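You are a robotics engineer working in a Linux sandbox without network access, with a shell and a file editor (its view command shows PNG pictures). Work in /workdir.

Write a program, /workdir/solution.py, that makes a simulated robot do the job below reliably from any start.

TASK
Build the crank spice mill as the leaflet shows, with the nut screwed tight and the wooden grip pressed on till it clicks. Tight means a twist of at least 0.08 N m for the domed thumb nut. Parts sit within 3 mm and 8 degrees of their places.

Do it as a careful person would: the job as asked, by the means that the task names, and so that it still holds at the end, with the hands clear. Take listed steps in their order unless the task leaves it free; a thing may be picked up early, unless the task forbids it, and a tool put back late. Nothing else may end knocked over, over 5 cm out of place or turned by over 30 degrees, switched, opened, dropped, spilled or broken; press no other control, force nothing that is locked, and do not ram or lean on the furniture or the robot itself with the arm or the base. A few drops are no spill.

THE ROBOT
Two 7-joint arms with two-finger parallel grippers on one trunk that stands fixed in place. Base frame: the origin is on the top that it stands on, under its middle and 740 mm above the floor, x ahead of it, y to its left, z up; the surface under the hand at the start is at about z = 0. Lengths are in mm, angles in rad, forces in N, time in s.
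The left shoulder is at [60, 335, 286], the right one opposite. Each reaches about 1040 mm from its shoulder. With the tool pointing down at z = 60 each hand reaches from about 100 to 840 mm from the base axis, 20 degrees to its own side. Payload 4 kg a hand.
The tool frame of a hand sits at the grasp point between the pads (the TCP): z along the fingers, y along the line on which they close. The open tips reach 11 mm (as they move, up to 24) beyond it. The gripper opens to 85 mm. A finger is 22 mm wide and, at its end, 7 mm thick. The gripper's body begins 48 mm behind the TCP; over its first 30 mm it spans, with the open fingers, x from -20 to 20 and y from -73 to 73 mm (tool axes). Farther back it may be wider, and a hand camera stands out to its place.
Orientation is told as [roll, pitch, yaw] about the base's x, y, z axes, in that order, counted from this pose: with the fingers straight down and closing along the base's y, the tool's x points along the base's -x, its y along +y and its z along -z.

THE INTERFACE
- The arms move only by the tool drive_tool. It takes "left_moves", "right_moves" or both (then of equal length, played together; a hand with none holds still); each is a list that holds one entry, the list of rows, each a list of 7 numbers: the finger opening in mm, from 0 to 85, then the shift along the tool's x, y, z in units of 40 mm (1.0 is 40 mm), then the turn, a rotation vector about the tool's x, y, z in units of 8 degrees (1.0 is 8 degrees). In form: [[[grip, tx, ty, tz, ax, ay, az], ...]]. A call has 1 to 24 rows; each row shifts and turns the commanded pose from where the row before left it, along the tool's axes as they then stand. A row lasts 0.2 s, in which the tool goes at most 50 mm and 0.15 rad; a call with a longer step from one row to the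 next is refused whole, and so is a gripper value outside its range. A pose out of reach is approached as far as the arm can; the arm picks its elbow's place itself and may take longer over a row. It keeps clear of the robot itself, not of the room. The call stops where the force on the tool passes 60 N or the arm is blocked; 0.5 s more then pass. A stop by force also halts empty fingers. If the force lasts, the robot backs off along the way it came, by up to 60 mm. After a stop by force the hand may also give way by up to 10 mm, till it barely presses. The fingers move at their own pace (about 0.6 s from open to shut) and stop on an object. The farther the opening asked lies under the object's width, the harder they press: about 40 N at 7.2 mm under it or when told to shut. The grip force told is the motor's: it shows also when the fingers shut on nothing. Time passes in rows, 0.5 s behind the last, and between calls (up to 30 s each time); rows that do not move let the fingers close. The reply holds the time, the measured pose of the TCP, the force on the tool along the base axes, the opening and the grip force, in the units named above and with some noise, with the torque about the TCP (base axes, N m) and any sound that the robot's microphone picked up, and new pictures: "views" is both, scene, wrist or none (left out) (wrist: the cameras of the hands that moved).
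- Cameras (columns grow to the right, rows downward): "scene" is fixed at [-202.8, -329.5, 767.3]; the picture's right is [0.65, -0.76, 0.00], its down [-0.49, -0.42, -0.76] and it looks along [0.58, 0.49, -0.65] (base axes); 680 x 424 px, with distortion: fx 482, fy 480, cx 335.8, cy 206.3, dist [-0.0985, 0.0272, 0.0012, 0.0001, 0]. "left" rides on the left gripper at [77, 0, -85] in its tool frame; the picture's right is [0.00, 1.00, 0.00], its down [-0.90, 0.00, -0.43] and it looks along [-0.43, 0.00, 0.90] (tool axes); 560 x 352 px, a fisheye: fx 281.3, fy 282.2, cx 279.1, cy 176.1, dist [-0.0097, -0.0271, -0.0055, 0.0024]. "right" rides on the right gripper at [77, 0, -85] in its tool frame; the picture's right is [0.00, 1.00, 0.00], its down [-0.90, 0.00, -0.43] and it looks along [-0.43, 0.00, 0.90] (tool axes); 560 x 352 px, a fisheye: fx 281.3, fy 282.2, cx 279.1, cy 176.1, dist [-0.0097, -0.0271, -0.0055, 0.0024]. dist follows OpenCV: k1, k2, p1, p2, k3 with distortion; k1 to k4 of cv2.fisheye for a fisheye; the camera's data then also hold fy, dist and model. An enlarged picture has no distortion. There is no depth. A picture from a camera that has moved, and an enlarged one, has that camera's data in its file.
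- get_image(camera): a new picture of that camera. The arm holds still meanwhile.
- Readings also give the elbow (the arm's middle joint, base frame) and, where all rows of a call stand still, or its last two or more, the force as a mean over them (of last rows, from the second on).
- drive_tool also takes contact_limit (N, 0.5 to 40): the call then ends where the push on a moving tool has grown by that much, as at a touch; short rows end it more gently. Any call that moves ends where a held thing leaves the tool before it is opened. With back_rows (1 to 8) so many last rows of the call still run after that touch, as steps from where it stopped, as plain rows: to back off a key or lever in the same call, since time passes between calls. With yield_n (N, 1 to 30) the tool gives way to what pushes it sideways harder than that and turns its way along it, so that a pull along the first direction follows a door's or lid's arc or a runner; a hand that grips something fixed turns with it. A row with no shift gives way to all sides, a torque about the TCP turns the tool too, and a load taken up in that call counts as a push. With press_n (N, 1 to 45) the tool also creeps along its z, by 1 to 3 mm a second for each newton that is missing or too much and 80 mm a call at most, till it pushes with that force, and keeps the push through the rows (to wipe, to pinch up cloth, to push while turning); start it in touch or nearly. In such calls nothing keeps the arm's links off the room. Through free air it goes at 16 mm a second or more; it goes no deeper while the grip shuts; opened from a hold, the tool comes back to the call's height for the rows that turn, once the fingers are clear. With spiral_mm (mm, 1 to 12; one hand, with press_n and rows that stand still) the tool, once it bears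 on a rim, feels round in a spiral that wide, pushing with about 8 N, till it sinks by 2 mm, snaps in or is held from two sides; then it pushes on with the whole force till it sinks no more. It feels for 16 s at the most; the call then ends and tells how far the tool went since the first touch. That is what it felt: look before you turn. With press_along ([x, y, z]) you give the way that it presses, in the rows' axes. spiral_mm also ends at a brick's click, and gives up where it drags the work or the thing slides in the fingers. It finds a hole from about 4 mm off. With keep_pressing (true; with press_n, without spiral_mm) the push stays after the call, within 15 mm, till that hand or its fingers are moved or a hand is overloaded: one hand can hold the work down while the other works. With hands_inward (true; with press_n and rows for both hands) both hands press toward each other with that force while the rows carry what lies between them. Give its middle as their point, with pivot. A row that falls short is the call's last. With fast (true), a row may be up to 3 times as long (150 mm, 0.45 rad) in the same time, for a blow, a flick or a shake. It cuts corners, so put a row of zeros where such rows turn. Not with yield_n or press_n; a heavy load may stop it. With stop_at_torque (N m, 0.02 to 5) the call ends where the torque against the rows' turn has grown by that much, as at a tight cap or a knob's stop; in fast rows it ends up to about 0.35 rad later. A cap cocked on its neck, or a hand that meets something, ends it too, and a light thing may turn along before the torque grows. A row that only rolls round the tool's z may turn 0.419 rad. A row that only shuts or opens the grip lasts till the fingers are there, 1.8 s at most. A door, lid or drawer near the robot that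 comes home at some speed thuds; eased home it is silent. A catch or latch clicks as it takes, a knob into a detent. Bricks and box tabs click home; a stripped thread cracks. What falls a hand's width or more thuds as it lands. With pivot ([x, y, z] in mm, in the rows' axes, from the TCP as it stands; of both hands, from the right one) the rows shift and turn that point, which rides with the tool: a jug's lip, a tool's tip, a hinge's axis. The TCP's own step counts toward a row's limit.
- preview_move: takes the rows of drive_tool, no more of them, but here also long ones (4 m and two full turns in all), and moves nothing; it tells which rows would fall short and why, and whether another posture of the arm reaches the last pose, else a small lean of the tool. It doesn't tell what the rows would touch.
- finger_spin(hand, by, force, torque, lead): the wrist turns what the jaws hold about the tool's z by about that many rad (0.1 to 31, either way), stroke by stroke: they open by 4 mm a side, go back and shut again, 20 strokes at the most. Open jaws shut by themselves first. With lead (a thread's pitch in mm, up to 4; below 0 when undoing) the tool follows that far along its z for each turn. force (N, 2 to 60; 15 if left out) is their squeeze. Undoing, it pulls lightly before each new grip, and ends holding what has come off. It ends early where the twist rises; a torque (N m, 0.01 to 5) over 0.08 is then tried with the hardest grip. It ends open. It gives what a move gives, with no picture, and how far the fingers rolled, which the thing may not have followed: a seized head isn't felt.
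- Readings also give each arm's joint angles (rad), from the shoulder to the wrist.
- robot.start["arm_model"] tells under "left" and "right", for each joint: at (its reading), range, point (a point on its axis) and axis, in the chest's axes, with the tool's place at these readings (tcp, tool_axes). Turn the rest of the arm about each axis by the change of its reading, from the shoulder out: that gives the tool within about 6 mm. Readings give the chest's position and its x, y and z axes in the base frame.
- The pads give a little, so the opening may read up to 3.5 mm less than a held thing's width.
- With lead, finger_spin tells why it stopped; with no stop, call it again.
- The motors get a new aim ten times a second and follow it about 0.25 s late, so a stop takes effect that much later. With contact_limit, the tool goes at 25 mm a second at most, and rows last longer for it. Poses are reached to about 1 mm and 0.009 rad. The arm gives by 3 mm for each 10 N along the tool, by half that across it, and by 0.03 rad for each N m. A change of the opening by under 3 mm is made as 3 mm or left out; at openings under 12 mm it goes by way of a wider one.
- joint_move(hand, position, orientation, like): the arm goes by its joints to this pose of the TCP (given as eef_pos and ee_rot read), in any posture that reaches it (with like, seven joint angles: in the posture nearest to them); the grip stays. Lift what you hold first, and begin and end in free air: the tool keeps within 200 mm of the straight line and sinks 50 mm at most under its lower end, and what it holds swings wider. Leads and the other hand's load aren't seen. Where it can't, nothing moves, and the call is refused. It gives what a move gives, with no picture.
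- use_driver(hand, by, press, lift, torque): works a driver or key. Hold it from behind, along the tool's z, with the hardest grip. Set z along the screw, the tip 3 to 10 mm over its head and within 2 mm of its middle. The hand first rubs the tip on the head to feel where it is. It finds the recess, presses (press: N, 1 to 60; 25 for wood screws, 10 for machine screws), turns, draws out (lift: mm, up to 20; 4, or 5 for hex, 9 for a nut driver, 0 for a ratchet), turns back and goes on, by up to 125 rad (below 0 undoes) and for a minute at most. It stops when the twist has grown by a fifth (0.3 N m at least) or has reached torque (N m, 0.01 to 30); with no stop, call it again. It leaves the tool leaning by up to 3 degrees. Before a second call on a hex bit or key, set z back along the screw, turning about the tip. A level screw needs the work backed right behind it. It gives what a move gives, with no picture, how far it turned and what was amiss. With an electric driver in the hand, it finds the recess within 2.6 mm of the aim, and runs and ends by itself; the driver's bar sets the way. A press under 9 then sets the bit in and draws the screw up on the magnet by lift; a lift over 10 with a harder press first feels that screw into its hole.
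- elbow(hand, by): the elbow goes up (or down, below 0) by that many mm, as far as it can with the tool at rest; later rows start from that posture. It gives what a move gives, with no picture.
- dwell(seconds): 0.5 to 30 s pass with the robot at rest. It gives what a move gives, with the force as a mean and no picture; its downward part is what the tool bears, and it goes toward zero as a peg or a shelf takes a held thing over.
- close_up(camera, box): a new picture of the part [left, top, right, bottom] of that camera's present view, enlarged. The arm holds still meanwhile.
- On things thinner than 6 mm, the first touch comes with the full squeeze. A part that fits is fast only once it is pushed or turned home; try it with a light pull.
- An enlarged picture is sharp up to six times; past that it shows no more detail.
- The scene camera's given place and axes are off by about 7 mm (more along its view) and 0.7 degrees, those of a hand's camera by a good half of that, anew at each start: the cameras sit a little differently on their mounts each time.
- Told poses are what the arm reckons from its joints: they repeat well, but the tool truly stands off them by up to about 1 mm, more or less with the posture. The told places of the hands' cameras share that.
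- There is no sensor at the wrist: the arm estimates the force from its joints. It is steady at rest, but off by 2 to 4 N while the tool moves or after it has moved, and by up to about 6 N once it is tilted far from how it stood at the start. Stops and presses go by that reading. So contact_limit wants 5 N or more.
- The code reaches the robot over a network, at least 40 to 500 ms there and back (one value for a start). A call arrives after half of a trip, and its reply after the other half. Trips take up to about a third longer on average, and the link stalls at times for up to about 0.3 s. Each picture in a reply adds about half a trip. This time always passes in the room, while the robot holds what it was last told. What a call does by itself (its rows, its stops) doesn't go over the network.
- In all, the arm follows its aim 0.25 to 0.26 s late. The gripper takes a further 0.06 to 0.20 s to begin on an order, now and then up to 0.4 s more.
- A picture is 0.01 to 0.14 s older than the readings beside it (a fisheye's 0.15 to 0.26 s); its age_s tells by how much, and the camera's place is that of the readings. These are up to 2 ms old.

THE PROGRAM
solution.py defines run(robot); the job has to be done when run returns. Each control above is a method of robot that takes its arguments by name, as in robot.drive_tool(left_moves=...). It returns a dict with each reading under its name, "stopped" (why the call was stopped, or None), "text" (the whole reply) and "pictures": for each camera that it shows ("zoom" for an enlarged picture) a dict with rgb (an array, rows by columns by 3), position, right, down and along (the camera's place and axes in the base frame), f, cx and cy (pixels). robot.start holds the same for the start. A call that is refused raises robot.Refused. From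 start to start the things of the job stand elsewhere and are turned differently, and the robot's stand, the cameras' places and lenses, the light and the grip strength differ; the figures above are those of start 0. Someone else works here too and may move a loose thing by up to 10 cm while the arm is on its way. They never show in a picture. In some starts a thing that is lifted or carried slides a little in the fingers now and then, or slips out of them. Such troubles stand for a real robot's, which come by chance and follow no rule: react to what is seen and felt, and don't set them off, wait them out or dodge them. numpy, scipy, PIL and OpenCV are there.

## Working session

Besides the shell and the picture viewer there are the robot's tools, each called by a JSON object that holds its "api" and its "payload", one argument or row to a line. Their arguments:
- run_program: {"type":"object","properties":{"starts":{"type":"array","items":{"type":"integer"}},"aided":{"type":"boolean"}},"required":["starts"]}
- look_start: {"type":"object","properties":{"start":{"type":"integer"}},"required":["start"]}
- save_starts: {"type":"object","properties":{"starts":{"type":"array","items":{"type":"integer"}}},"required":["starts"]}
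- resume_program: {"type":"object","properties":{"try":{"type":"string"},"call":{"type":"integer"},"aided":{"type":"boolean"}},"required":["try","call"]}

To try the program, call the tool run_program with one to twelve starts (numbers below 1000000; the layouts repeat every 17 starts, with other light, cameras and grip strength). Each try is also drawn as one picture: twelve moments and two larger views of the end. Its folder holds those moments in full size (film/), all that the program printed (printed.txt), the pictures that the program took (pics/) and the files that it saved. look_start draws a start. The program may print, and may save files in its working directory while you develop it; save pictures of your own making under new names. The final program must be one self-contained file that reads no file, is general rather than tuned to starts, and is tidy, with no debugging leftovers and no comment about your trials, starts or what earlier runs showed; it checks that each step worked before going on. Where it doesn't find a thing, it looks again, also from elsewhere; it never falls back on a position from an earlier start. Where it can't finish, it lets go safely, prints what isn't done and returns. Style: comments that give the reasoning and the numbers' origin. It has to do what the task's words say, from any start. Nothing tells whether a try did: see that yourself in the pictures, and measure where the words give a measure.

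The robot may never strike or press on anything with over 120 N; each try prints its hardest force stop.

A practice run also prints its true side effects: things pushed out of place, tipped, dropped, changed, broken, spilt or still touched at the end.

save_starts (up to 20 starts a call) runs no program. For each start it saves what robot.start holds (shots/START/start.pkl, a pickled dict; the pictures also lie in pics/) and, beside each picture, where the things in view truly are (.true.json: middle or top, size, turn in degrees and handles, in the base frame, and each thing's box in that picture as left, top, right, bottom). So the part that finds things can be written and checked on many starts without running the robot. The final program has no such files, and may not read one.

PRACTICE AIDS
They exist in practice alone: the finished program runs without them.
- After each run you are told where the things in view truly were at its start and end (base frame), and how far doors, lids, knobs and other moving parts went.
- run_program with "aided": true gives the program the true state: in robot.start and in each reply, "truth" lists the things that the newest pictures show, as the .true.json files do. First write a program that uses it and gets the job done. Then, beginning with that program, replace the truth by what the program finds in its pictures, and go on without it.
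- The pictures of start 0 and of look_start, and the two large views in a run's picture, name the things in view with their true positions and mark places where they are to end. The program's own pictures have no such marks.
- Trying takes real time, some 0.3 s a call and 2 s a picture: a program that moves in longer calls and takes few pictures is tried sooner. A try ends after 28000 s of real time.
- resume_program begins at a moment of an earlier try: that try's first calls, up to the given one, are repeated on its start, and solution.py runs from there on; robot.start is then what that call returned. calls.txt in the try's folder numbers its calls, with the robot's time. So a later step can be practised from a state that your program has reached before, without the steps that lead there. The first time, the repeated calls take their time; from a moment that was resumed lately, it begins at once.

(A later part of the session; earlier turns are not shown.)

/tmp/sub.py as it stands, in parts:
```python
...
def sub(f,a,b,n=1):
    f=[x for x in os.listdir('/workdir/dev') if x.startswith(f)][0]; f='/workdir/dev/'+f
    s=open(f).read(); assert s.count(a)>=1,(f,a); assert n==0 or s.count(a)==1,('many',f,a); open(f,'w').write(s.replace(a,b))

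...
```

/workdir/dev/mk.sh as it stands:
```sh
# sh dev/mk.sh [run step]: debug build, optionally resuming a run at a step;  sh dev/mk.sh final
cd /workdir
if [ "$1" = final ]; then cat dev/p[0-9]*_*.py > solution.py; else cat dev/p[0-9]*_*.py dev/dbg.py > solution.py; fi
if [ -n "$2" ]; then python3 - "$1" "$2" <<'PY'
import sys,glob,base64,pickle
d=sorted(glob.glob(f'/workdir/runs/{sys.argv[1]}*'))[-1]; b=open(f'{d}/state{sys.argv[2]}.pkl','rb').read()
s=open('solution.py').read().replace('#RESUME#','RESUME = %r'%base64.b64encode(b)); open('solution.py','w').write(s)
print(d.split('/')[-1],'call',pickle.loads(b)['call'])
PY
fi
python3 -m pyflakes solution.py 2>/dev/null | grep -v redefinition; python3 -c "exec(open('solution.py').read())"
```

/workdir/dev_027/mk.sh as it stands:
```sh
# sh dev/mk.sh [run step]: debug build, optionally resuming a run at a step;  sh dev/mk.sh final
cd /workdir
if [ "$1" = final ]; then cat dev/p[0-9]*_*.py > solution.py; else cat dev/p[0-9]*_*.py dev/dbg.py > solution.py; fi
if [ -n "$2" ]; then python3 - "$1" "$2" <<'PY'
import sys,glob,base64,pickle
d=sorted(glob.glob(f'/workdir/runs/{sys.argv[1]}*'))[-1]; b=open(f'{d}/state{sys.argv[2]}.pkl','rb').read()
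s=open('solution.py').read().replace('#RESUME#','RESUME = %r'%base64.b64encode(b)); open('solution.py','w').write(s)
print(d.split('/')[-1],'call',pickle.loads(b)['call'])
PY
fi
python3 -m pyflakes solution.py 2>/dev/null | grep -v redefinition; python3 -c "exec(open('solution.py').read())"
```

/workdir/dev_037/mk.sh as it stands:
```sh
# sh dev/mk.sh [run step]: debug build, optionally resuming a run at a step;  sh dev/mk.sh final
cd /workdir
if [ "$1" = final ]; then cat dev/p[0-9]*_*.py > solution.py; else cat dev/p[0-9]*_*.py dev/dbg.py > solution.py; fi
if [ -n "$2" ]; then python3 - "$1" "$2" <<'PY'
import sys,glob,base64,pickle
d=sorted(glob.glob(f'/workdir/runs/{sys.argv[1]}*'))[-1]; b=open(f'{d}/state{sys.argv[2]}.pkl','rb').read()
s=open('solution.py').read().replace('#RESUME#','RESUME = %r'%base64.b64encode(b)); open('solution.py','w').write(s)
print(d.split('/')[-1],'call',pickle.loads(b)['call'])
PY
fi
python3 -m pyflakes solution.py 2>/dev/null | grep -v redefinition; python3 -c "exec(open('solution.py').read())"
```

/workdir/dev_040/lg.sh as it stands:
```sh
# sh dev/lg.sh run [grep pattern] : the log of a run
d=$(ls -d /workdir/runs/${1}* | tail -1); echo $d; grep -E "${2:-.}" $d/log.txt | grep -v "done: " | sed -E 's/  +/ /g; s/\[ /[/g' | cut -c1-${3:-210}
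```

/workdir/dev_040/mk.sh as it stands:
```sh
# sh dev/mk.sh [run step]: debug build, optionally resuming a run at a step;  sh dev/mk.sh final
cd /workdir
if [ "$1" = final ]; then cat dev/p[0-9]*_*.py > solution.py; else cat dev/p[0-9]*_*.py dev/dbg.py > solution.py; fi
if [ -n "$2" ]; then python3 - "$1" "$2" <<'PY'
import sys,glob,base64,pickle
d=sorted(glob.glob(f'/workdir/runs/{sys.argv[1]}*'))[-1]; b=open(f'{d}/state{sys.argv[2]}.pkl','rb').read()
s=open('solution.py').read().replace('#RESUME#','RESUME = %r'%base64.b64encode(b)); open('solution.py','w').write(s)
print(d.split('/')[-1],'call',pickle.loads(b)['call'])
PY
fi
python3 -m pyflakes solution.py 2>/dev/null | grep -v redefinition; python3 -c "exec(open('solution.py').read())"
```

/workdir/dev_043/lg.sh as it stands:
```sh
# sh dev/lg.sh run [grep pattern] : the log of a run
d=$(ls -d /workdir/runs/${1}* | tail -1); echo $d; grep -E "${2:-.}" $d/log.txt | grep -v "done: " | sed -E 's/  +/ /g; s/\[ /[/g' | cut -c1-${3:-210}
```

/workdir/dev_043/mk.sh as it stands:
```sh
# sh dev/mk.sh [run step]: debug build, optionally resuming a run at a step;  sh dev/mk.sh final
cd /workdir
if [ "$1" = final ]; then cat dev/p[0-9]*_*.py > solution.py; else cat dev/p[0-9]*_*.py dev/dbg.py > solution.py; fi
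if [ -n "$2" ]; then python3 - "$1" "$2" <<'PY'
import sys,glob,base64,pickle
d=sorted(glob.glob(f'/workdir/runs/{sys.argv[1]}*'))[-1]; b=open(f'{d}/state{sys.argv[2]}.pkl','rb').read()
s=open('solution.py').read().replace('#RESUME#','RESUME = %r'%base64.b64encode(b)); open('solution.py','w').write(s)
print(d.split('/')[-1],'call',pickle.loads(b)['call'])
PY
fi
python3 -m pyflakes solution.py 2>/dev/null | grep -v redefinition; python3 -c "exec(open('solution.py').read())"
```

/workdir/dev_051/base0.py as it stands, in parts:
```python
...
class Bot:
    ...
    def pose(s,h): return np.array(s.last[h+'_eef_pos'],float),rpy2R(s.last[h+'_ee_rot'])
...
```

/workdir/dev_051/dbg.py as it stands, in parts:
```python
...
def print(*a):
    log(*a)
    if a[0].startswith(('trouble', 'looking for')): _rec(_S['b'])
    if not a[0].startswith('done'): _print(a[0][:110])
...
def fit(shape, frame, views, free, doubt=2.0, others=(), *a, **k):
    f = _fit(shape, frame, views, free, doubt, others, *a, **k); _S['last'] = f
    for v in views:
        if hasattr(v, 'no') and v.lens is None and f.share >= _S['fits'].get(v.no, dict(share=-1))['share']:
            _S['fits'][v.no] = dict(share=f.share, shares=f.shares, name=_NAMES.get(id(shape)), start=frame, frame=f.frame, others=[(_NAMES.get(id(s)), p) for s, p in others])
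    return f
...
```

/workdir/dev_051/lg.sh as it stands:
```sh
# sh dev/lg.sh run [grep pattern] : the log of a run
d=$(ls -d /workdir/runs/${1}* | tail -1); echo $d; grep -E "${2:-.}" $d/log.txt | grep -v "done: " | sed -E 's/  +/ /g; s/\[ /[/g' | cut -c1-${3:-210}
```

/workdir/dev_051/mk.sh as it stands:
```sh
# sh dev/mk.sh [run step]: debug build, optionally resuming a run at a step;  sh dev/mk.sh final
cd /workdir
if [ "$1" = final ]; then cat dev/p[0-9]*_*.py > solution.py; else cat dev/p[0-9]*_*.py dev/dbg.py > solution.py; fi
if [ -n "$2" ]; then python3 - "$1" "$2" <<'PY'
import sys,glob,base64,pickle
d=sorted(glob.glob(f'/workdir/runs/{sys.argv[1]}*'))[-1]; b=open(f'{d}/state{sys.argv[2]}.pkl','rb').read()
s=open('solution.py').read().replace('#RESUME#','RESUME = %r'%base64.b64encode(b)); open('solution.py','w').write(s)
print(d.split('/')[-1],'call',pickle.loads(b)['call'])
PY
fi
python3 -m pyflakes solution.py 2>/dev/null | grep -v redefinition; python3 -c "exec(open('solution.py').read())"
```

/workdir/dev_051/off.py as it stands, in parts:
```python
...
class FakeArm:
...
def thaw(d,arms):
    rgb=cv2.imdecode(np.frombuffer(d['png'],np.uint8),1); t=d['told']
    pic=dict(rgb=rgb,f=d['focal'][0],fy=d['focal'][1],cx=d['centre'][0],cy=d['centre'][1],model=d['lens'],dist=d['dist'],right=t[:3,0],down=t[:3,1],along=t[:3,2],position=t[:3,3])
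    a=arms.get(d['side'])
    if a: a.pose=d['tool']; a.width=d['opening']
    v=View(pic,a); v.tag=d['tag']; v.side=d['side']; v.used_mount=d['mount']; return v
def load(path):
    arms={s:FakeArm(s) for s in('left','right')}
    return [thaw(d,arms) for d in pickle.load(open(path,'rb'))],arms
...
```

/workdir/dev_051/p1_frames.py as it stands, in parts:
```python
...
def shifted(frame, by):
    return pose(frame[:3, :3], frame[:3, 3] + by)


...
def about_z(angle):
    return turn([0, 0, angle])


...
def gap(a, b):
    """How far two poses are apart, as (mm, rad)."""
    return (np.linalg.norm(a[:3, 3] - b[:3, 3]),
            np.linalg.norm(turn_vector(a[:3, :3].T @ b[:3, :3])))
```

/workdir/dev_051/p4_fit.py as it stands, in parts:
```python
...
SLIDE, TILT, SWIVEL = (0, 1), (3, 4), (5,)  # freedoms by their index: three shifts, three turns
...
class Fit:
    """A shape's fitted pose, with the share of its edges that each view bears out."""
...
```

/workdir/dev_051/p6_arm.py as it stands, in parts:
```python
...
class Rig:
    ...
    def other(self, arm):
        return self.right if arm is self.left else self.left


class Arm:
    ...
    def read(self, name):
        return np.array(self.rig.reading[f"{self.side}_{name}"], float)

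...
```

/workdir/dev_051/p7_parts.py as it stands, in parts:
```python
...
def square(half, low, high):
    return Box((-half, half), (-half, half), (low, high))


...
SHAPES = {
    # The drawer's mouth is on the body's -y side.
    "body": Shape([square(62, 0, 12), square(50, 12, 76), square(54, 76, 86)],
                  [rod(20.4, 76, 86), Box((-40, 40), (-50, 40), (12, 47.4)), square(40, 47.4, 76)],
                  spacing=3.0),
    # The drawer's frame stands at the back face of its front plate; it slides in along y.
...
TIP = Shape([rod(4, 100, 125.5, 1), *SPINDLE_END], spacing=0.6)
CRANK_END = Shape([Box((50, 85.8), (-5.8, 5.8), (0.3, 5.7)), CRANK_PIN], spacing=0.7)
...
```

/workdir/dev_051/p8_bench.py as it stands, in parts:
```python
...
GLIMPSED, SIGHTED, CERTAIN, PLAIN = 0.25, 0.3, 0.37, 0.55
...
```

View /tmp/a.png

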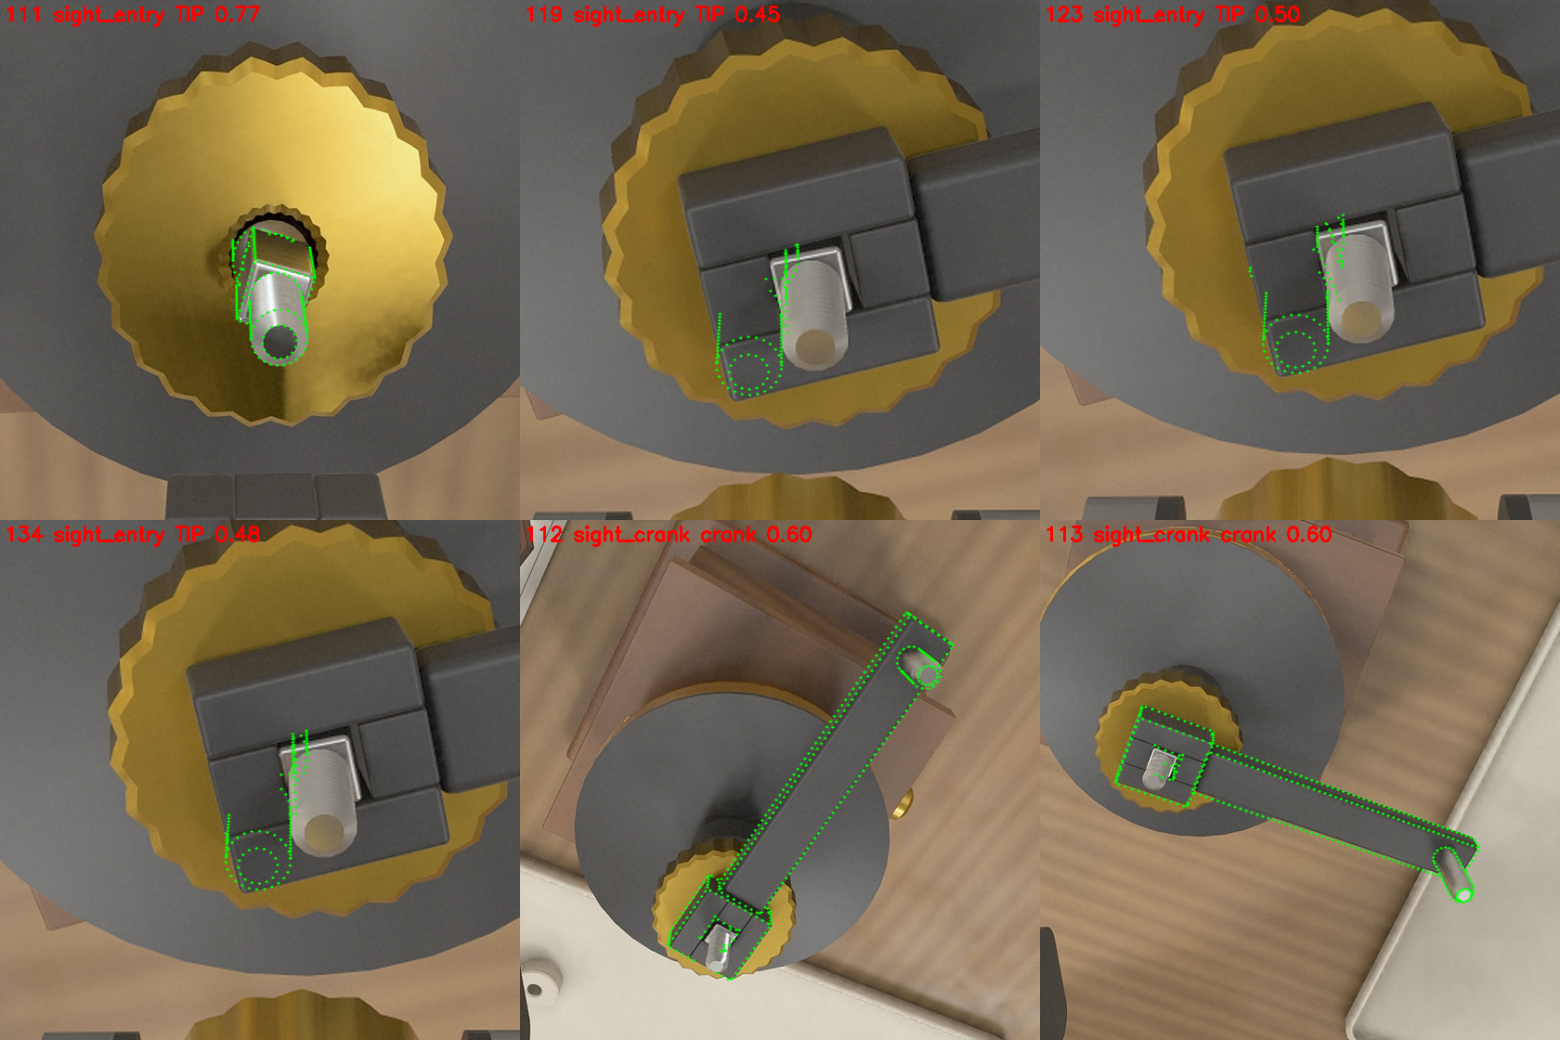

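```bash
cd /workdir; grep -n "fit_tip" dev/p*.py; sed -n '/^def fit_tip/,/^$/p' dev/p*.py; cat dev/p9b_finder.py
```

```text
dev/p9b_finder.py:21:def fit_tip(frame, view, others=()):
dev/p9b_finder.py:134:            found = fit_tip(found.frame, view)
dev/p9d_builder.py:352:            tip = fit_tip(self.places["spindle"], view, self.screens(arm, "spindle")).frame
def fit_tip(frame, view, others=()):
    """The pose of an upright spindle by its tip, with the turn of its square."""
    found = max((fit(TIP, frame @ pose(about_z(yaw)), [view], SLIDE + SWIVEL, 2.0, others)
                 for yaw in (0, -np.pi / 6, np.pi / 6)), key=share_of)
    if found.share < SIGHTED:
        raise Trouble("the spindle's tip doesn't show where it should")
    return found


# ======================================================================================
# Finding things
# ======================================================================================

# Looks at the body from which a hand camera's mount is worked out, as (roll, height, slant):
# rolling the hand shows a sideways offset, and two heights part it from a tilt.
MOUNT_LOOKS = ((0, 288, 0.3), (1.5, 288, 0.1), (1.5, 170, 0.35), (0, 170, 0.15),
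               (-1.5, 170, 0.35), (-1.5, 288, 0.55))
# Spots that together show the bench, as x and the distance to either side of the body.
SURVEY_SPOTS = ((440, 230), (200, 120), (200, 330), (380, 400))
OUTER_SPOTS = ((60, 180), (40, 450), (520, 330), (200, 0))
SURVEY_HEIGHT = 335.0
LEDGES = (86.0, 140.0)  # the body's top and the cover, on which a falling thing may stay
# Large and plain things are sought first, so that the small ones aren't found on them.
SEARCH_ORDER = (*FURNITURE, "drawer", "hopper", "cover", "spindle", "ring burr", "crank",
                "setting ring", "nut", "grip", "collar")
LINTEL = line_edge((-38, -50, 47.4), (38, -50, 47.4), 3.0)  # the top of the drawer's mouth


def fit_tip(frame, view, others=()):
    """The pose of an upright spindle by its tip, with the turn of its square."""
    found = max((fit(TIP, frame @ pose(about_z(yaw)), [view], SLIDE + SWIVEL, 2.0, others)
                 for yaw in (0, -np.pi / 6, np.pi / 6)), key=share_of)
    if found.share < SIGHTED:
        raise Trouble("the spindle's tip doesn't show where it should")
    return found


class Finder(Mover):
    """Finds the things and measures where they stand."""

    def survey(self):
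        """Find the body, calibrate both hand cameras on it, and chart the bench."""
        for arm in self.rig.arms:
            arm.mount = NOMINAL_MOUNT
        self.places["body"] = self.first_sight()
        middle = self.places["body"][:3, 3]
        if not self.parks:
            # Till it is found, the leaflet is taken to stand as close behind the body as it can.
            self.places["leaflet"] = pose(about_z(-np.pi / 2), middle + [90, 0, 0])
            self.middle = middle[1]
            self.leave_start()
        close, wide = [], []
        for arm in self.rig.arms:
            for roll, height, slant in MOUNT_LOOKS:
                close.append(self.look(arm, middle + 43 * UP, 95, height,
                                       arm.easy_yaw(middle) + roll, slant))
                wide += [arm.snap()] * (height > 250)
            wide += [self.overlook(arm, spot) for spot in self.spots(arm, SURVEY_SPOTS)]
        for doubt in (9.0, 2.0):
            found = fit(SHAPES["body"], self.places["body"], close, SLIDE + SWIVEL, doubt,
                        calibrate=self.rig.arms)
            self.places["body"] = found.frame
        if np.sort(found.shares)[2] < SIGHTED:
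            raise Trouble("the pictures of the body don't agree")
        chart = Chart(wide, (-50, self.middle - 440), (720, self.middle + 480))
        shares = {}
        for name in SEARCH_ORDER:
            for sighting in self.bench.sightings(name, chart)[:1]:
                if sighting.share > GLIMPSED:
                    self.places[name], shares[name] = sighting.frame, sighting.share
        # No hand goes down to the bench before it is known where everything lies.
        for name in SEARCH_ORDER:
            if name != "leaflet" and shares.get(name, 0) < (GLIMPSED if name in TRAYS else CERTAIN):
                self.locate(name)
        self.bench.socket = self.places["spindle"]

    def first_sight(self):
        """The body's rough place: where two pictures from uncalibrated cameras agree on it."""
        def pictures():
            yield View(self.rig.robot.get_image(camera="scene")["pictures"]["scene"])
            for roll, arm in itertools.product((0.0, 0.8, -0.8), self.rig.arms):
                if self.parks:
                    yield self.overlook(arm, self.places["body"][:3, 3], roll)
                    continue
                if roll:  # a step toward the robot shows more of the bench, and uncovers it
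                    arm.go(shifted(arm.aim, [-50, 0, 0]), rest=2)
                yield arm.snap()

        seen = []
        for view in pictures():
            chart = Chart([view], (100, -450), (620, 550))  # all that both arms reach well
            for sighting in self.bench.sightings("body", chart)[:1]:
                if sighting.share > SIGHTED:
                    if any(gap(sighting.frame, other)[0] < 40 for other in seen):
                        return sighting.frame
                    seen.append(sighting.frame)
        raise Trouble("the mill's body is not to be seen")

    def leave_start(self):
        """Swing both arms out to either side of the work, as far as the wall allows."""
        for arm in self.rig.arms:
            self.draw_in(arm)
        for arm in self.rig.arms:
            aside = max(np.copysign(230, arm.shoulder[1]), self.middle - 480 - arm.shoulder[1])
            self.parks[arm] = arm.hanging(np.arcsin(min(aside, 230) / 330), 330, PARK_HEIGHT)
        for arm in self.rig.arms:
            arm.swing(self.parks[arm])

    def spots(self, arm, pattern):
        side = np.sign(arm.shoulder[1])
        return [np.array([x, self.middle + side * aside, 0]) for x, aside in pattern]

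    def overlook(self, arm, spot, roll=0.0):
        """A wide picture of the bench round a spot."""
        self.face(arm, spot, 160, SURVEY_HEIGHT, arm.easy_yaw(spot) + roll, 0.2)
        return arm.snap()

    def inspect(self, name, frame, arm=None, yaw=None):
        """Measure a thing in close pictures, steep and slanting. True if it is there."""
        shape = SHAPES[name]
        middle = carry(frame, shape.middle)
        # A mill that has been shifted must not meet the fingertips: stay over its spindle.
        higher = 60 * (name == "body" and "spindle" in self.built)
        patch = middle, shape.reach + 12, 140 + shape.reach + higher
        arm = arm or self.viewer(*patch, None, 0.3)
        yaw = arm.easy_yaw(middle) if yaw is None else yaw
        looks = [(0, 0.15), (0, 0.5)]
        if name == "crank" or name in self.bench.upset:  # a free pose needs a third side
            looks.append((1.4, 0.45))
        views = [self.look(arm, *patch, yaw + roll, slant) for roll, slant in looks]
        if name in self.bench.upset and name != "crank":
            found = self.bench.measure_fallen(name, frame, views)
        else:
            found = self.bench.measure(name, readings(name, frame), views, 3.0)
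        # Where most of a shape is hidden, the few edges that are left can fit anything.
        needed = CERTAIN if colours_fit(name, found.frame, views) else PLAIN
        if (found.share < needed or min(found.shares) < 0.7 * SIGHTED
                or found.count < 40 * len(views)):
            return False
        if name == "spindle" and tilt(found.frame) < ASKEW:
            view = self.look(arm, carry(found.frame, 132 * UP), 22, 135, yaw, 0.5)
            found = fit_tip(found.frame, view)
        self.note(name, found.frame)
        return True

    def note(self, name, frame):
        """Record a thing's pose; what has been built onto the body goes along with it."""
        if name == "body":  # its sides look alike, so take the turn nearest to the last one
            old = self.places["body"]
            change = heading(frame[:3, 0]) - heading(old[:3, 0])
            frame = frame @ pose(about_z(wrap(change, np.pi / 2) - change))
            for part in self.built:
                self.places[part] = frame @ inverse(old) @ self.places[part]
        self.places[name] = frame

    def seek(self, name, near=None):
        """Look for a thing round a place, then over the whole bench and also lying over."""
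        if name != "body":
            self.places.pop(name, None)
        spots = [spot for pattern in (SURVEY_SPOTS, OUTER_SPOTS) for arm in self.rig.arms
                 for spot in self.spots(arm, pattern)] + [self.places["body"][:3, 3]]
        if near is not None:
            spots.sort(key=lambda spot: np.hypot(*(spot - near)[:2]))
            spots.insert(0, near * [1, 1, 0])
        for spot in spots:
            try:
                found = self.seek_round(name, spot)
                self.untangle()  # a look close to the shoulder may turn the arm over
                if found:
                    return
            except Trouble as trouble:
                print(f"looking for the {name}: {trouble}")
                self.recover()
            if name not in ("body", *FURNITURE):
                self.bench.upset.add(name)
        raise Trouble(f"the {name} is not to be found")

    def seek_round(self, name, spot):
        arm = self.viewer(spot, 160, SURVEY_HEIGHT, None, 0.2)
        views = [self.overlook(arm, spot, roll) for roll in (-0.8, 0.8)]
        left_out = (name, *TRAYS, *self.built * (name == "body"))
        known = [carry(frame, SHAPES[other].cloud) for other, frame in self.places.items()
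                 if other not in left_out] + self.pillars()
        charts = [Chart(views, spot[:2] - 230, spot[:2] + 230, 0.0, known)]
        mill = self.places["body"][:2, 3]
        if name in self.bench.upset and np.hypot(*(spot[:2] - mill)) < 150:
            charts += [Chart(views, mill - 80, mill + 80, floor, known)
                       for floor in LEDGES[:1 + ("cover" in self.built)]]
        sightings = [each for chart in charts for each in self.bench.sightings(name, chart)[:2]]
        return any(sighting.share > GLIMPSED and self.inspect(name, sighting.frame)
                   for sighting in sorted(sightings, key=share_of, reverse=True))

    def locate(self, name, arm=None, yaw=None):
        """Bring a thing's place up to date; it may have been moved."""
        if name not in self.places:
            self.seek(name)
        elif not self.inspect(name, self.places[name], arm, yaw):
            print(f"the {name} is not where it was")
            self.seek(name, self.places[name][:3, 3])

    def shows_mouth(self, frame):
        """Whether the side of the body that is -y in this frame has the drawer's mouth."""
        middle = carry(frame, [0, -50, 30])
        view = self.look(None, middle, 60, 190, heading(frame[:3, 1]), 0.7)
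        edges = Edges(view, carry(frame, LINTEL[:, :3]), LINTEL[:, 3:] @ frame[:3, :3].T, 4.0)
        # The mouth's top edge is borne out along 0.9 of its length; the wood's figure on a
        # plain side is less straight, and gives 0.4 at the most.
        return max(np.mean(edges.match(np.full(len(LINTEL), offset), 0.4)[1])
                   for offset in np.arange(-2, 2.1, 0.25)) > 0.62
```

```bash
cd /workdir; cat > /tmp/tip.py <<'E'
exec(open('/workdir/dev/off.py').read())
ALL=SHAPES|dict(TIP=TIP,CRANK_END=CRANK_END)
rng=np.random.default_rng(0)
part=int(sys.argv[1])
runs=[r for r in sorted(glob.glob('/workdir/runs/05[2]*')+glob.glob('/workdir/runs/040*')) if os.path.exists(r+'/F.pkl')][part::2]
for run in runs:
    D=pickle.load(open(run+'/D.pkl','rb')); F=pickle.load(open(run+'/F.pkl','rb'))
    for i,f in F.items():
        if f['name'] not in('TIP','CRANK_END'): continue
        d=D[i]; arms={s:FakeArm(s) for s in('left','right')}; v=thaw(d,arms); v.arm.mount=d['mount']
        oth=[(ALL[n],p) for n,p in f['others']]; sh=ALL[f['name']]
        if f['name']=='TIP' and not any(n=='crank' for n,p in f['others'][:-1]) and rng.random()>.25: continue
        st=f['start']; t=time.time()
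        res=[fit(sh,shifted(f['frame'],[dx,dy,0]),[v],SLIDE+SWIVEL if sh is TIP else SLIDE,2.0,oth) for dx in(-6,-3,0,3,6) for dy in(-6,-3,0,3,6)]
        b=max(res,key=share_of); far=[r for r in res if gap(r.frame,b.frame)[0]>1]
        w=max(far,key=share_of) if far else None
        print(run[-12:],i,f['name'],(f['others'] or [['-']])[-1][0],'was %.2f best %.2f moved %.1f start-off %.1f n %d hits %d'%(f['share'],b.share,gap(b.frame,f['frame'])[0],gap(b.frame,st)[0],b.count,25-len(far)), w and 'wrong %.2f at %.1f n %d'%(w.share,gap(w.frame,b.frame)[0],w.count),'%.2fs'%((time.time()-t)/25),flush=True)
E
OMP_NUM_THREADS=1 python3 /tmp/tip.py 0 > /tmp/t0 2>&1 & OMP_NUM_THREADS=1 python3 /tmp/tip.py 1 > /tmp/t1 2>&1; wait; cat /tmp/t0 /tmp/t1 | sort -k4,4 | cut -c5-
```

```text
start109 92 TIP - was 0.64 best 0.64 moved 0.0 start-off 0.2 n 328 hits 8 wrong 0.23 at 6.1 n 360 0.04s
start116 107 TIP - was 0.64 best 0.64 moved 0.0 start-off 0.2 n 332 hits 7 wrong 0.29 at 6.1 n 362 0.04s
start138 60 TIP - was 0.60 best 0.60 moved 0.0 start-off 0.2 n 342 hits 7 wrong 0.26 at 5.9 n 362 0.04s
start110 102 TIP collar was 0.78 best 0.79 moved 0.0 start-off 1.0 n 328 hits 5 wrong 0.45 at 8.9 n 309 0.05s
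start139 92 TIP collar was 0.79 best 0.79 moved 0.0 start-off 0.9 n 325 hits 6 wrong 0.36 at 8.9 n 294 0.05s
start142 84 TIP collar was 0.76 best 0.76 moved 0.0 start-off 0.5 n 315 hits 5 wrong 0.42 at 9.1 n 288 0.05s
start149 92 TIP collar was 0.76 best 0.76 moved 0.0 start-off 0.3 n 309 hits 6 wrong 0.35 at 8.8 n 311 0.05s
start109 108 TIP cover was 0.74 best 0.74 moved 0.0 start-off 0.9 n 167 hits 2 wrong 0.49 at 7.7 n 166 0.03s
start114 84 TIP cover was 0.64 best 0.64 moved 0.0 start-off 0.6 n 189 hits 2 wrong 0.47 at 1.6 n 228 0.03s
start115 77 TIP cover was 0.73 best 0.73 moved 0.0 start-off 0.7 n 358 hits 4 wrong 0.41 at 5.6 n 328 0.04s
start138 76 TIP cover was 0.72 best 0.72 moved 0.0 start-off 0.6 n 339 hits 4 wrong 0.40 at 4.2 n 359 0.04s
start139 86 TIP cover was 0.70 best 0.70 moved 0.0 start-off 0.7 n 340 hits 4 wrong 0.33 at 5.1 n 359 0.04s
start148 86 TIP cover was 0.69 best 0.69 moved 0.0 start-off 0.5 n 173 hits 3 wrong 0.44 at 9.6 n 164 0.03s
start113 111 TIP crank was 0.74 best 0.74 moved 0.0 start-off 0.1 n 238 hits 3 wrong 0.52 at 3.7 n 161 0.06s
start149 111 TIP crank was 0.79 best 0.76 moved 0.0 start-off 0.2 n 219 hits 3 wrong 0.48 at 6.1 n 172 0.06s
start109 145 CRANK_END grip was 0.48 best 0.49 moved 0.0 start-off 1.4 n 269 hits 10 wrong 0.42 at 3.8 n 275 0.04s
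start110 133 CRANK_END grip was 0.60 best 0.60 moved 0.0 start-off 0.7 n 261 hits 7 wrong 0.43 at 5.6 n 236 0.05s
start112 127 CRANK_END grip was 0.51 best 0.51 moved 0.0 start-off 0.6 n 273 hits 14 wrong 0.25 at 6.8 n 234 0.04s
start113 129 CRANK_END grip was 0.51 best 0.51 moved 0.0 start-off 0.6 n 273 hits 10 wrong 0.42 at 6.4 n 243 0.05s
start114 127 CRANK_END grip was 0.69 best 0.69 moved 0.0 start-off 1.3 n 241 hits 8 wrong 0.35 at 1.6 n 233 0.04s
start115 120 CRANK_END grip was 0.62 best 0.62 moved 0.0 start-off 0.4 n 247 hits 9 wrong 0.36 at 6.1 n 224 0.05s
start116 165 CRANK_END grip was 0.52 best 0.52 moved 0.0 start-off 0.3 n 282 hits 8 wrong 0.33 at 6.6 n 308 0.04s
start138 119 CRANK_END grip was 0.53 best 0.53 moved 0.0 start-off 0.2 n 251 hits 10 wrong 0.35 at 6.2 n 224 0.04s
start139 123 CRANK_END grip was 0.45 best 0.45 moved 0.0 start-off 0.6 n 320 hits 7 wrong 0.40 at 3.6 n 320 0.04s
start140 120 CRANK_END grip was 0.49 best 0.49 moved 0.0 start-off 0.4 n 237 hits 12 wrong 0.30 at 4.5 n 221 0.04s
start141 126 CRANK_END grip was 0.61 best 0.60 moved 0.0 start-off 0.2 n 272 hits 11 wrong 0.38 at 4.1 n 277 0.04s
start142 115 CRANK_END grip was 0.49 best 0.45 moved 0.2 start-off 0.6 n 298 hits 6 wrong 0.40 at 3.4 n 299 0.04s
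start143 124 CRANK_END grip was 0.41 best 0.42 moved 0.1 start-off 0.8 n 273 hits 11 wrong 0.35 at 7.5 n 238 0.05s
start144 123 CRANK_END grip was 0.50 best 0.50 moved 0.0 start-off 0.3 n 260 hits 11 wrong 0.42 at 1.3 n 263 0.05s
start145 128 CRANK_END grip was 0.67 best 0.67 moved 0.0 start-off 0.3 n 252 hits 11 wrong 0.36 at 4.1 n 253 0.05s
start146 116 CRANK_END grip was 0.50 best 0.50 moved 0.0 start-off 0.4 n 319 hits 6 wrong 0.39 at 3.7 n 319 0.04s
start147 145 CRANK_END grip was 0.44 best 0.44 moved 0.0 start-off 0.2 n 244 hits 11 wrong 0.31 at 6.9 n 215 0.04s
start149 129 CRANK_END grip was 0.63 best 0.63 moved 0.0 start-off 0.5 n 253 hits 9 wrong 0.33 at 6.0 n 226 0.04s
start109 135 TIP nut was 0.71 best 0.71 moved 0.0 start-off 0.7 n 126 hits 3 wrong 0.53 at 5.0 n 136 0.06s
start110 123 TIP nut was 0.75 best 0.75 moved 0.0 start-off 2.0 n 136 hits 3 wrong 0.48 at 4.8 n 156 0.06s
start112 106 TIP nut was 0.78 best 0.77 moved 0.0 start-off 0.5 n 131 hits 2 wrong 0.50 at 5.0 n 72 0.05s
start113 119 TIP nut was 0.75 best 0.75 moved 0.0 start-off 0.7 n 129 hits 2 wrong 0.52 at 4.7 n 136 0.06s
start114 117 TIP nut was 0.78 best 0.78 moved 0.0 start-off 1.7 n 134 hits 3 wrong 0.48 at 4.6 n 150 0.05s
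start115 110 TIP nut was 0.74 best 0.75 moved 0.0 start-off 1.7 n 139 hits 3 wrong 0.41 at 7.1 n 126 0.06s
start116 150 TIP nut was 0.75 best 0.75 moved 0.0 start-off 1.3 n 133 hits 3 wrong 0.39 at 4.3 n 139 0.07s
start138 109 TIP nut was 0.72 best 0.73 moved 0.0 start-off 1.2 n 141 hits 4 wrong 0.50 at 5.2 n 97 0.06s
start139 113 TIP nut was 0.75 best 0.75 moved 0.0 start-off 0.8 n 137 hits 3 wrong 0.41 at 4.9 n 141 0.05s
start140 110 TIP nut was 0.74 best 0.74 moved 0.0 start-off 1.4 n 112 hits 3 wrong 0.45 at 5.0 n 138 0.06s
start141 116 TIP nut was 0.74 best 0.74 moved 0.0 start-off 1.3 n 123 hits 1 wrong 0.45 at 4.3 n 158 0.06s
start142 105 TIP nut was 0.76 best 0.73 moved 0.0 start-off 0.9 n 132 hits 4 wrong 0.46 at 7.0 n 130 0.05s
start143 114 TIP nut was 0.71 best 0.70 moved 0.0 start-off 0.8 n 138 hits 2 wrong 0.44 at 4.9 n 145 0.06s
start144 113 TIP nut was 0.72 best 0.70 moved 0.0 start-off 1.8 n 131 hits 3 wrong 0.40 at 4.4 n 158 0.05s
start145 118 TIP nut was 0.64 best 0.64 moved 0.0 start-off 0.3 n 134 hits 2 wrong 0.40 at 5.0 n 126 0.06s
start146 106 TIP nut was 0.80 best 0.80 moved 0.0 start-off 0.3 n 131 hits 2 wrong 0.44 at 5.0 n 146 0.06s
start147 135 TIP nut was 0.73 best 0.72 moved 0.0 start-off 1.1 n 130 hits 2 wrong 0.49 at 4.7 n 138 0.05s
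start148 119 TIP nut was 0.45 best 0.77 moved 5.4 start-off 3.1 n 149 hits 3 wrong 0.50 at 5.9 n 94 0.05s
start148 123 TIP nut was 0.50 best 0.77 moved 5.6 start-off 5.4 n 152 hits 4 wrong 0.49 at 5.6 n 131 0.05s
start148 134 TIP nut was 0.48 best 0.76 moved 5.7 start-off 5.7 n 144 hits 3 wrong 0.48 at 5.8 n 102 0.05s
start148 140 TIP nut was 0.45 best 0.78 moved 5.7 start-off 5.0 n 152 hits 3 wrong 0.50 at 4.9 n 165 0.05s
start148 151 TIP nut was 0.44 best 0.76 moved 5.7 start-off 5.6 n 144 hits 4 wrong 0.49 at 4.9 n 161 0.05s
start148 157 TIP nut was 0.42 best 0.73 moved 5.7 start-off 6.2 n 157 hits 3 wrong 0.50 at 5.8 n 102 0.05s
start149 119 TIP nut was 0.74 best 0.73 moved 0.0 start-off 1.6 n 133 hits 2 wrong 0.41 at 4.9 n 125 0.05s
start110 108 TIP setting ring was 0.72 best 0.72 moved 0.0 start-off 0.7 n 309 hits 4 wrong 0.45 at 4.4 n 283 0.05s
start114 96 TIP setting ring was 0.74 best 0.75 moved 0.0 start-off 0.3 n 312 hits 5 wrong 0.51 at 3.9 n 283 0.05s
start115 89 TIP setting ring was 0.72 best 0.72 moved 0.0 start-off 0.4 n 309 hits 4 wrong 0.52 at 3.7 n 284 0.05s
start143 99 TIP setting ring was 0.76 best 0.76 moved 0.0 start-off 0.3 n 271 hits 3 wrong 0.49 at 4.5 n 251 0.04s
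start148 98 TIP setting ring was 0.75 best 0.76 moved 0.0 start-off 0.3 n 314 hits 4 wrong 0.46 at 8.9 n 326 0.05s
```

```bash
cd /workdir; cat > /tmp/e.py <<'E'
exec(open('/tmp/sub.py').read())
sub('p9b', '''    """The pose of an upright spindle by its tip, with the turn of its square."""
    found = max((fit(TIP, frame @ pose(about_z(yaw)), [view], SLIDE + SWIVEL, 2.0, others)
                 for yaw in (0, -np.pi / 6, np.pi / 6)), key=share_of)
    if found.share < SIGHTED:
''', '''    """The pose of an upright spindle by its tip, with the turn of its square. The tip has 3 mm
    of play and is only 5 mm thick, so one of its sides may be taken for the other. Such a fit
    reaches a share of 0.53, and the right one 0.6 to 0.8: search outward till that is met."""
    found = Fit(frame, [], [])
    for aside in sorted(itertools.product((0, -2, 2, -4, 4), repeat=2), key=np.linalg.norm):
        found = max(found, *(fit(TIP, shifted(frame, [*aside, 0]) @ pose(about_z(yaw)), [view],
                                 SLIDE + SWIVEL, 2.0, others)
                             for yaw in (0, -np.pi / 6, np.pi / 6)), key=share_of)
        if found.share > 0.6:
            break
    if found.share < SIGHTED:
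''')
E
python3 /tmp/e.py; sh dev/mk.sh 052_start148 10; sh dev/lg.sh 052_start147 '.' 200 | sed -n '/STEP 9/,/STEP 10/p'
```

```text
052_start148 call 497
[456 v108 895s] STEP 9 real 1280s
[465 v111 920s] inspect left crank True [0.65 0.43 0.69] [327.8 -66.9 0.6][0.7 -0.3 -4.8] 
[465 v111 920s] grasp crank left cost 1.5 [405.6 -70.8 39.7][-179.7 -13.6 -94.9] open 21.0 strain 0.0
[476 v113 938s] held crank w 6.0 [0.63] [326.2 -66.4 -0.1][-0.8 0.4 -4.7] J [-0.6 0.8 0.3 1.7 -0. 0.5 -0.9] 
[479 v114 943s] check crank 0.75 SLID [0.4 1.4 -2.9][-2. -0.5 -1.3] 
[481 v114 948s] lower False [177.1 80.1 -0.6][-0.2 -0.1 -30.1] F [-2.4 -0.7 -0.8]
[481 v114 948s] release crank [177.1 80.1 -0.6][-0.2 -0.1 -30.1] J [-0.6 0.6 0.4 2.3 -0.1 0.2 -1.1]
[492 v117 975s] inspect right crank True [0.74 0.63 0.62] [177.5 81.1 0.2][0.7 -0.1 -30.7] 
[492 v117 975s] grasp crank right cost 0.79 [215.2 58.4 25. ][-179.3 -0.1 -30.7] open 26.6 strain 0.0
[506 v119 995s] held crank w 12.0 [0.68] [176.8 81. -0.2][-0.4 0.2 -30. ] J [1.3 0.7 0.1 2. -0.1 0.5 -1.6] 
[508 v119 998s] STOP drive_tool stopped in row 3 (right hand): the held thing left the tool; the commanded pose is now the measured one
[508 v119 998s] SHORT right [1.3 0.5 0.1 1.9 -0.1 0.7 -1.6] model [1.2 0.5 0. 1.9 0. 0.7 -1.7] goal [294.4 65.6 170.7][-179.2 -0.2 32.5] [1. 0.5 0. 1.7 -0. 1. -0.5] time: 998.5 | right joints allow a 
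[508 v119 998s] trouble: the right hand fell 99 mm and 1.08 rad short (stopped in row 3 (right hand): the held thing left the tool; the commanded pose is now the measured one)
[508 v119 998s] at arrived < go < go < cross < travel < put_on < stack < attempt [('left', '[296.8 559.8 244.7][-179.9 0.1 44.2]', 16.8), ('right', '[217.2 58.8 109.5][-179.1 -0.1 -29.3]', 0.0)]
[508 v119 998s] load crank [178.1 80.5 83.8][-0.2 0.1 -29. ] 
[517 v121 1015s] inspect left body True [0.41 0.56] [393.4 91.9 0. ][0. 0. -90.3] 
[526 v124 1038s] inspect right crank True [0.74 0.63 0.63] [176.9 79.9 0.2][0.5 -0.2 -30.4] 
[526 v124 1038s] grasp crank right cost 0.79 [214.7 57.5 25. ][-179.5 -0.2 -30.4] open 26.6 strain 0.0
[536 v126 1056s] held crank w 12.0 [0.69] [176.2 79.3 -0.2][-0.4 0.2 -29.8] J [1.3 0.7 0.2 2. -0.2 0.5 -1.5] 
[540 v127 1065s] check crank 0.68 
[541 v128 1065s] entry [0.74] [393.7 92.4 51. ][0. 0. 56.9] 
[548 v128 1076s] lower False [394. 92.7 190.8][-0.2 0.4 57.1] F [-0.4 -0.9 0. ]
[554 v128 1085s] lower True [393.4 91.9 178. ][-0.2 0.2 57. ] F [-1.7 -1.5 1.9]
[555 v128 1087s] release crank [393.1 91.7 179.1][0.1 0.2 96. ] J [0.8 0.7 -0.3 1.2 0.2 1.3 0.6]
[557 v128 1090s] STEP 10 real 1513s
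```

{"api": "resume_program", "payload": {
  "try": "052_start148",
  "call": 497
}}

```text
start 148: the program ran to its end; ended at 1572 s after 198 calls; force stops 0; side effects: none; picture: runs/053_start148/film.png
truly, at the start (base frame, mm): mill body middle [330.0, 255.0, 43.0], turned 19.0 degrees; grounds drawer middle [236.0, 423.0, 24.0], turned -85.0 degrees; ring burr middle [203.0, 562.0, 19.0], turned 19.0 degrees; burr spindle middle [415.0, 440.0, 78.0], turned -85.0 degrees; brass hopper middle [336.0, 533.0, 29.0], turned -85.0 degrees; hopper cover middle [236.0, 68.0, 18.0], turned -119.0 degrees; spacer collar middle [351.0, 70.0, 10.0], turned -90.0 degrees; setting ring middle [351.0, 15.0, 9.0], turned -90.0 degrees; crank arm middle [364.0, 130.0, 12.0], turned 176.0 degrees; domed thumb nut middle [351.0, -43.0, 14.0], turned -90.0 degrees; crank grip middle [249.0, -61.0, 21.0], turned 171.0 degrees; crank tray middle [326.0, 15.0, 7.0], turned -90.0 degrees; burr tray middle [310.0, 480.0, 8.0], turned -85.0 degrees; leaflet middle [590.0, 204.0, 133.0], turned -90.0 degrees
truly, at the end (base frame, mm): mill body middle [392.0, 254.0, 43.0], turned -89.0 degrees; grounds drawer middle [373.0, 254.0, 32.0], turned -89.0 degrees; burr spindle middle [393.0, 254.0, 125.0], turned 1.0 degrees; brass hopper middle [393.0, 255.0, 111.0], turned -146.0 degrees; hopper cover middle [393.0, 254.0, 143.0], turned 31.0 degrees; setting ring middle [393.0, 254.0, 174.0], turned -133.0 degrees; crank arm middle [393.0, 215.0, 187.0], turned -90.0 degrees; domed thumb nut middle [393.0, 254.0, 197.0], turned 35.0 degrees; crank grip middle [394.0, 175.0, 194.0], turned 145.0 degrees; burr tray middle [310.0, 480.0, 8.0],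 turned -85.0 degrees; crank tray middle [326.0, 16.0, 7.0], turned -90.0 degrees
the mill is built
```

```bash
cd /workdir; sh dev/mk.sh; grep -n "^SHIFTS\|^DROPS\|^RESUME" solution.py | cut -c1-60; rm -rf dev_053; cp -r dev dev_053; df -h /workdir | tail -1
```

```text
2616:RESUME = None
2703:SHIFTS = {}
2737:DROPS = 0
/dev/vda        252G  6.9G   75G   9% /
```

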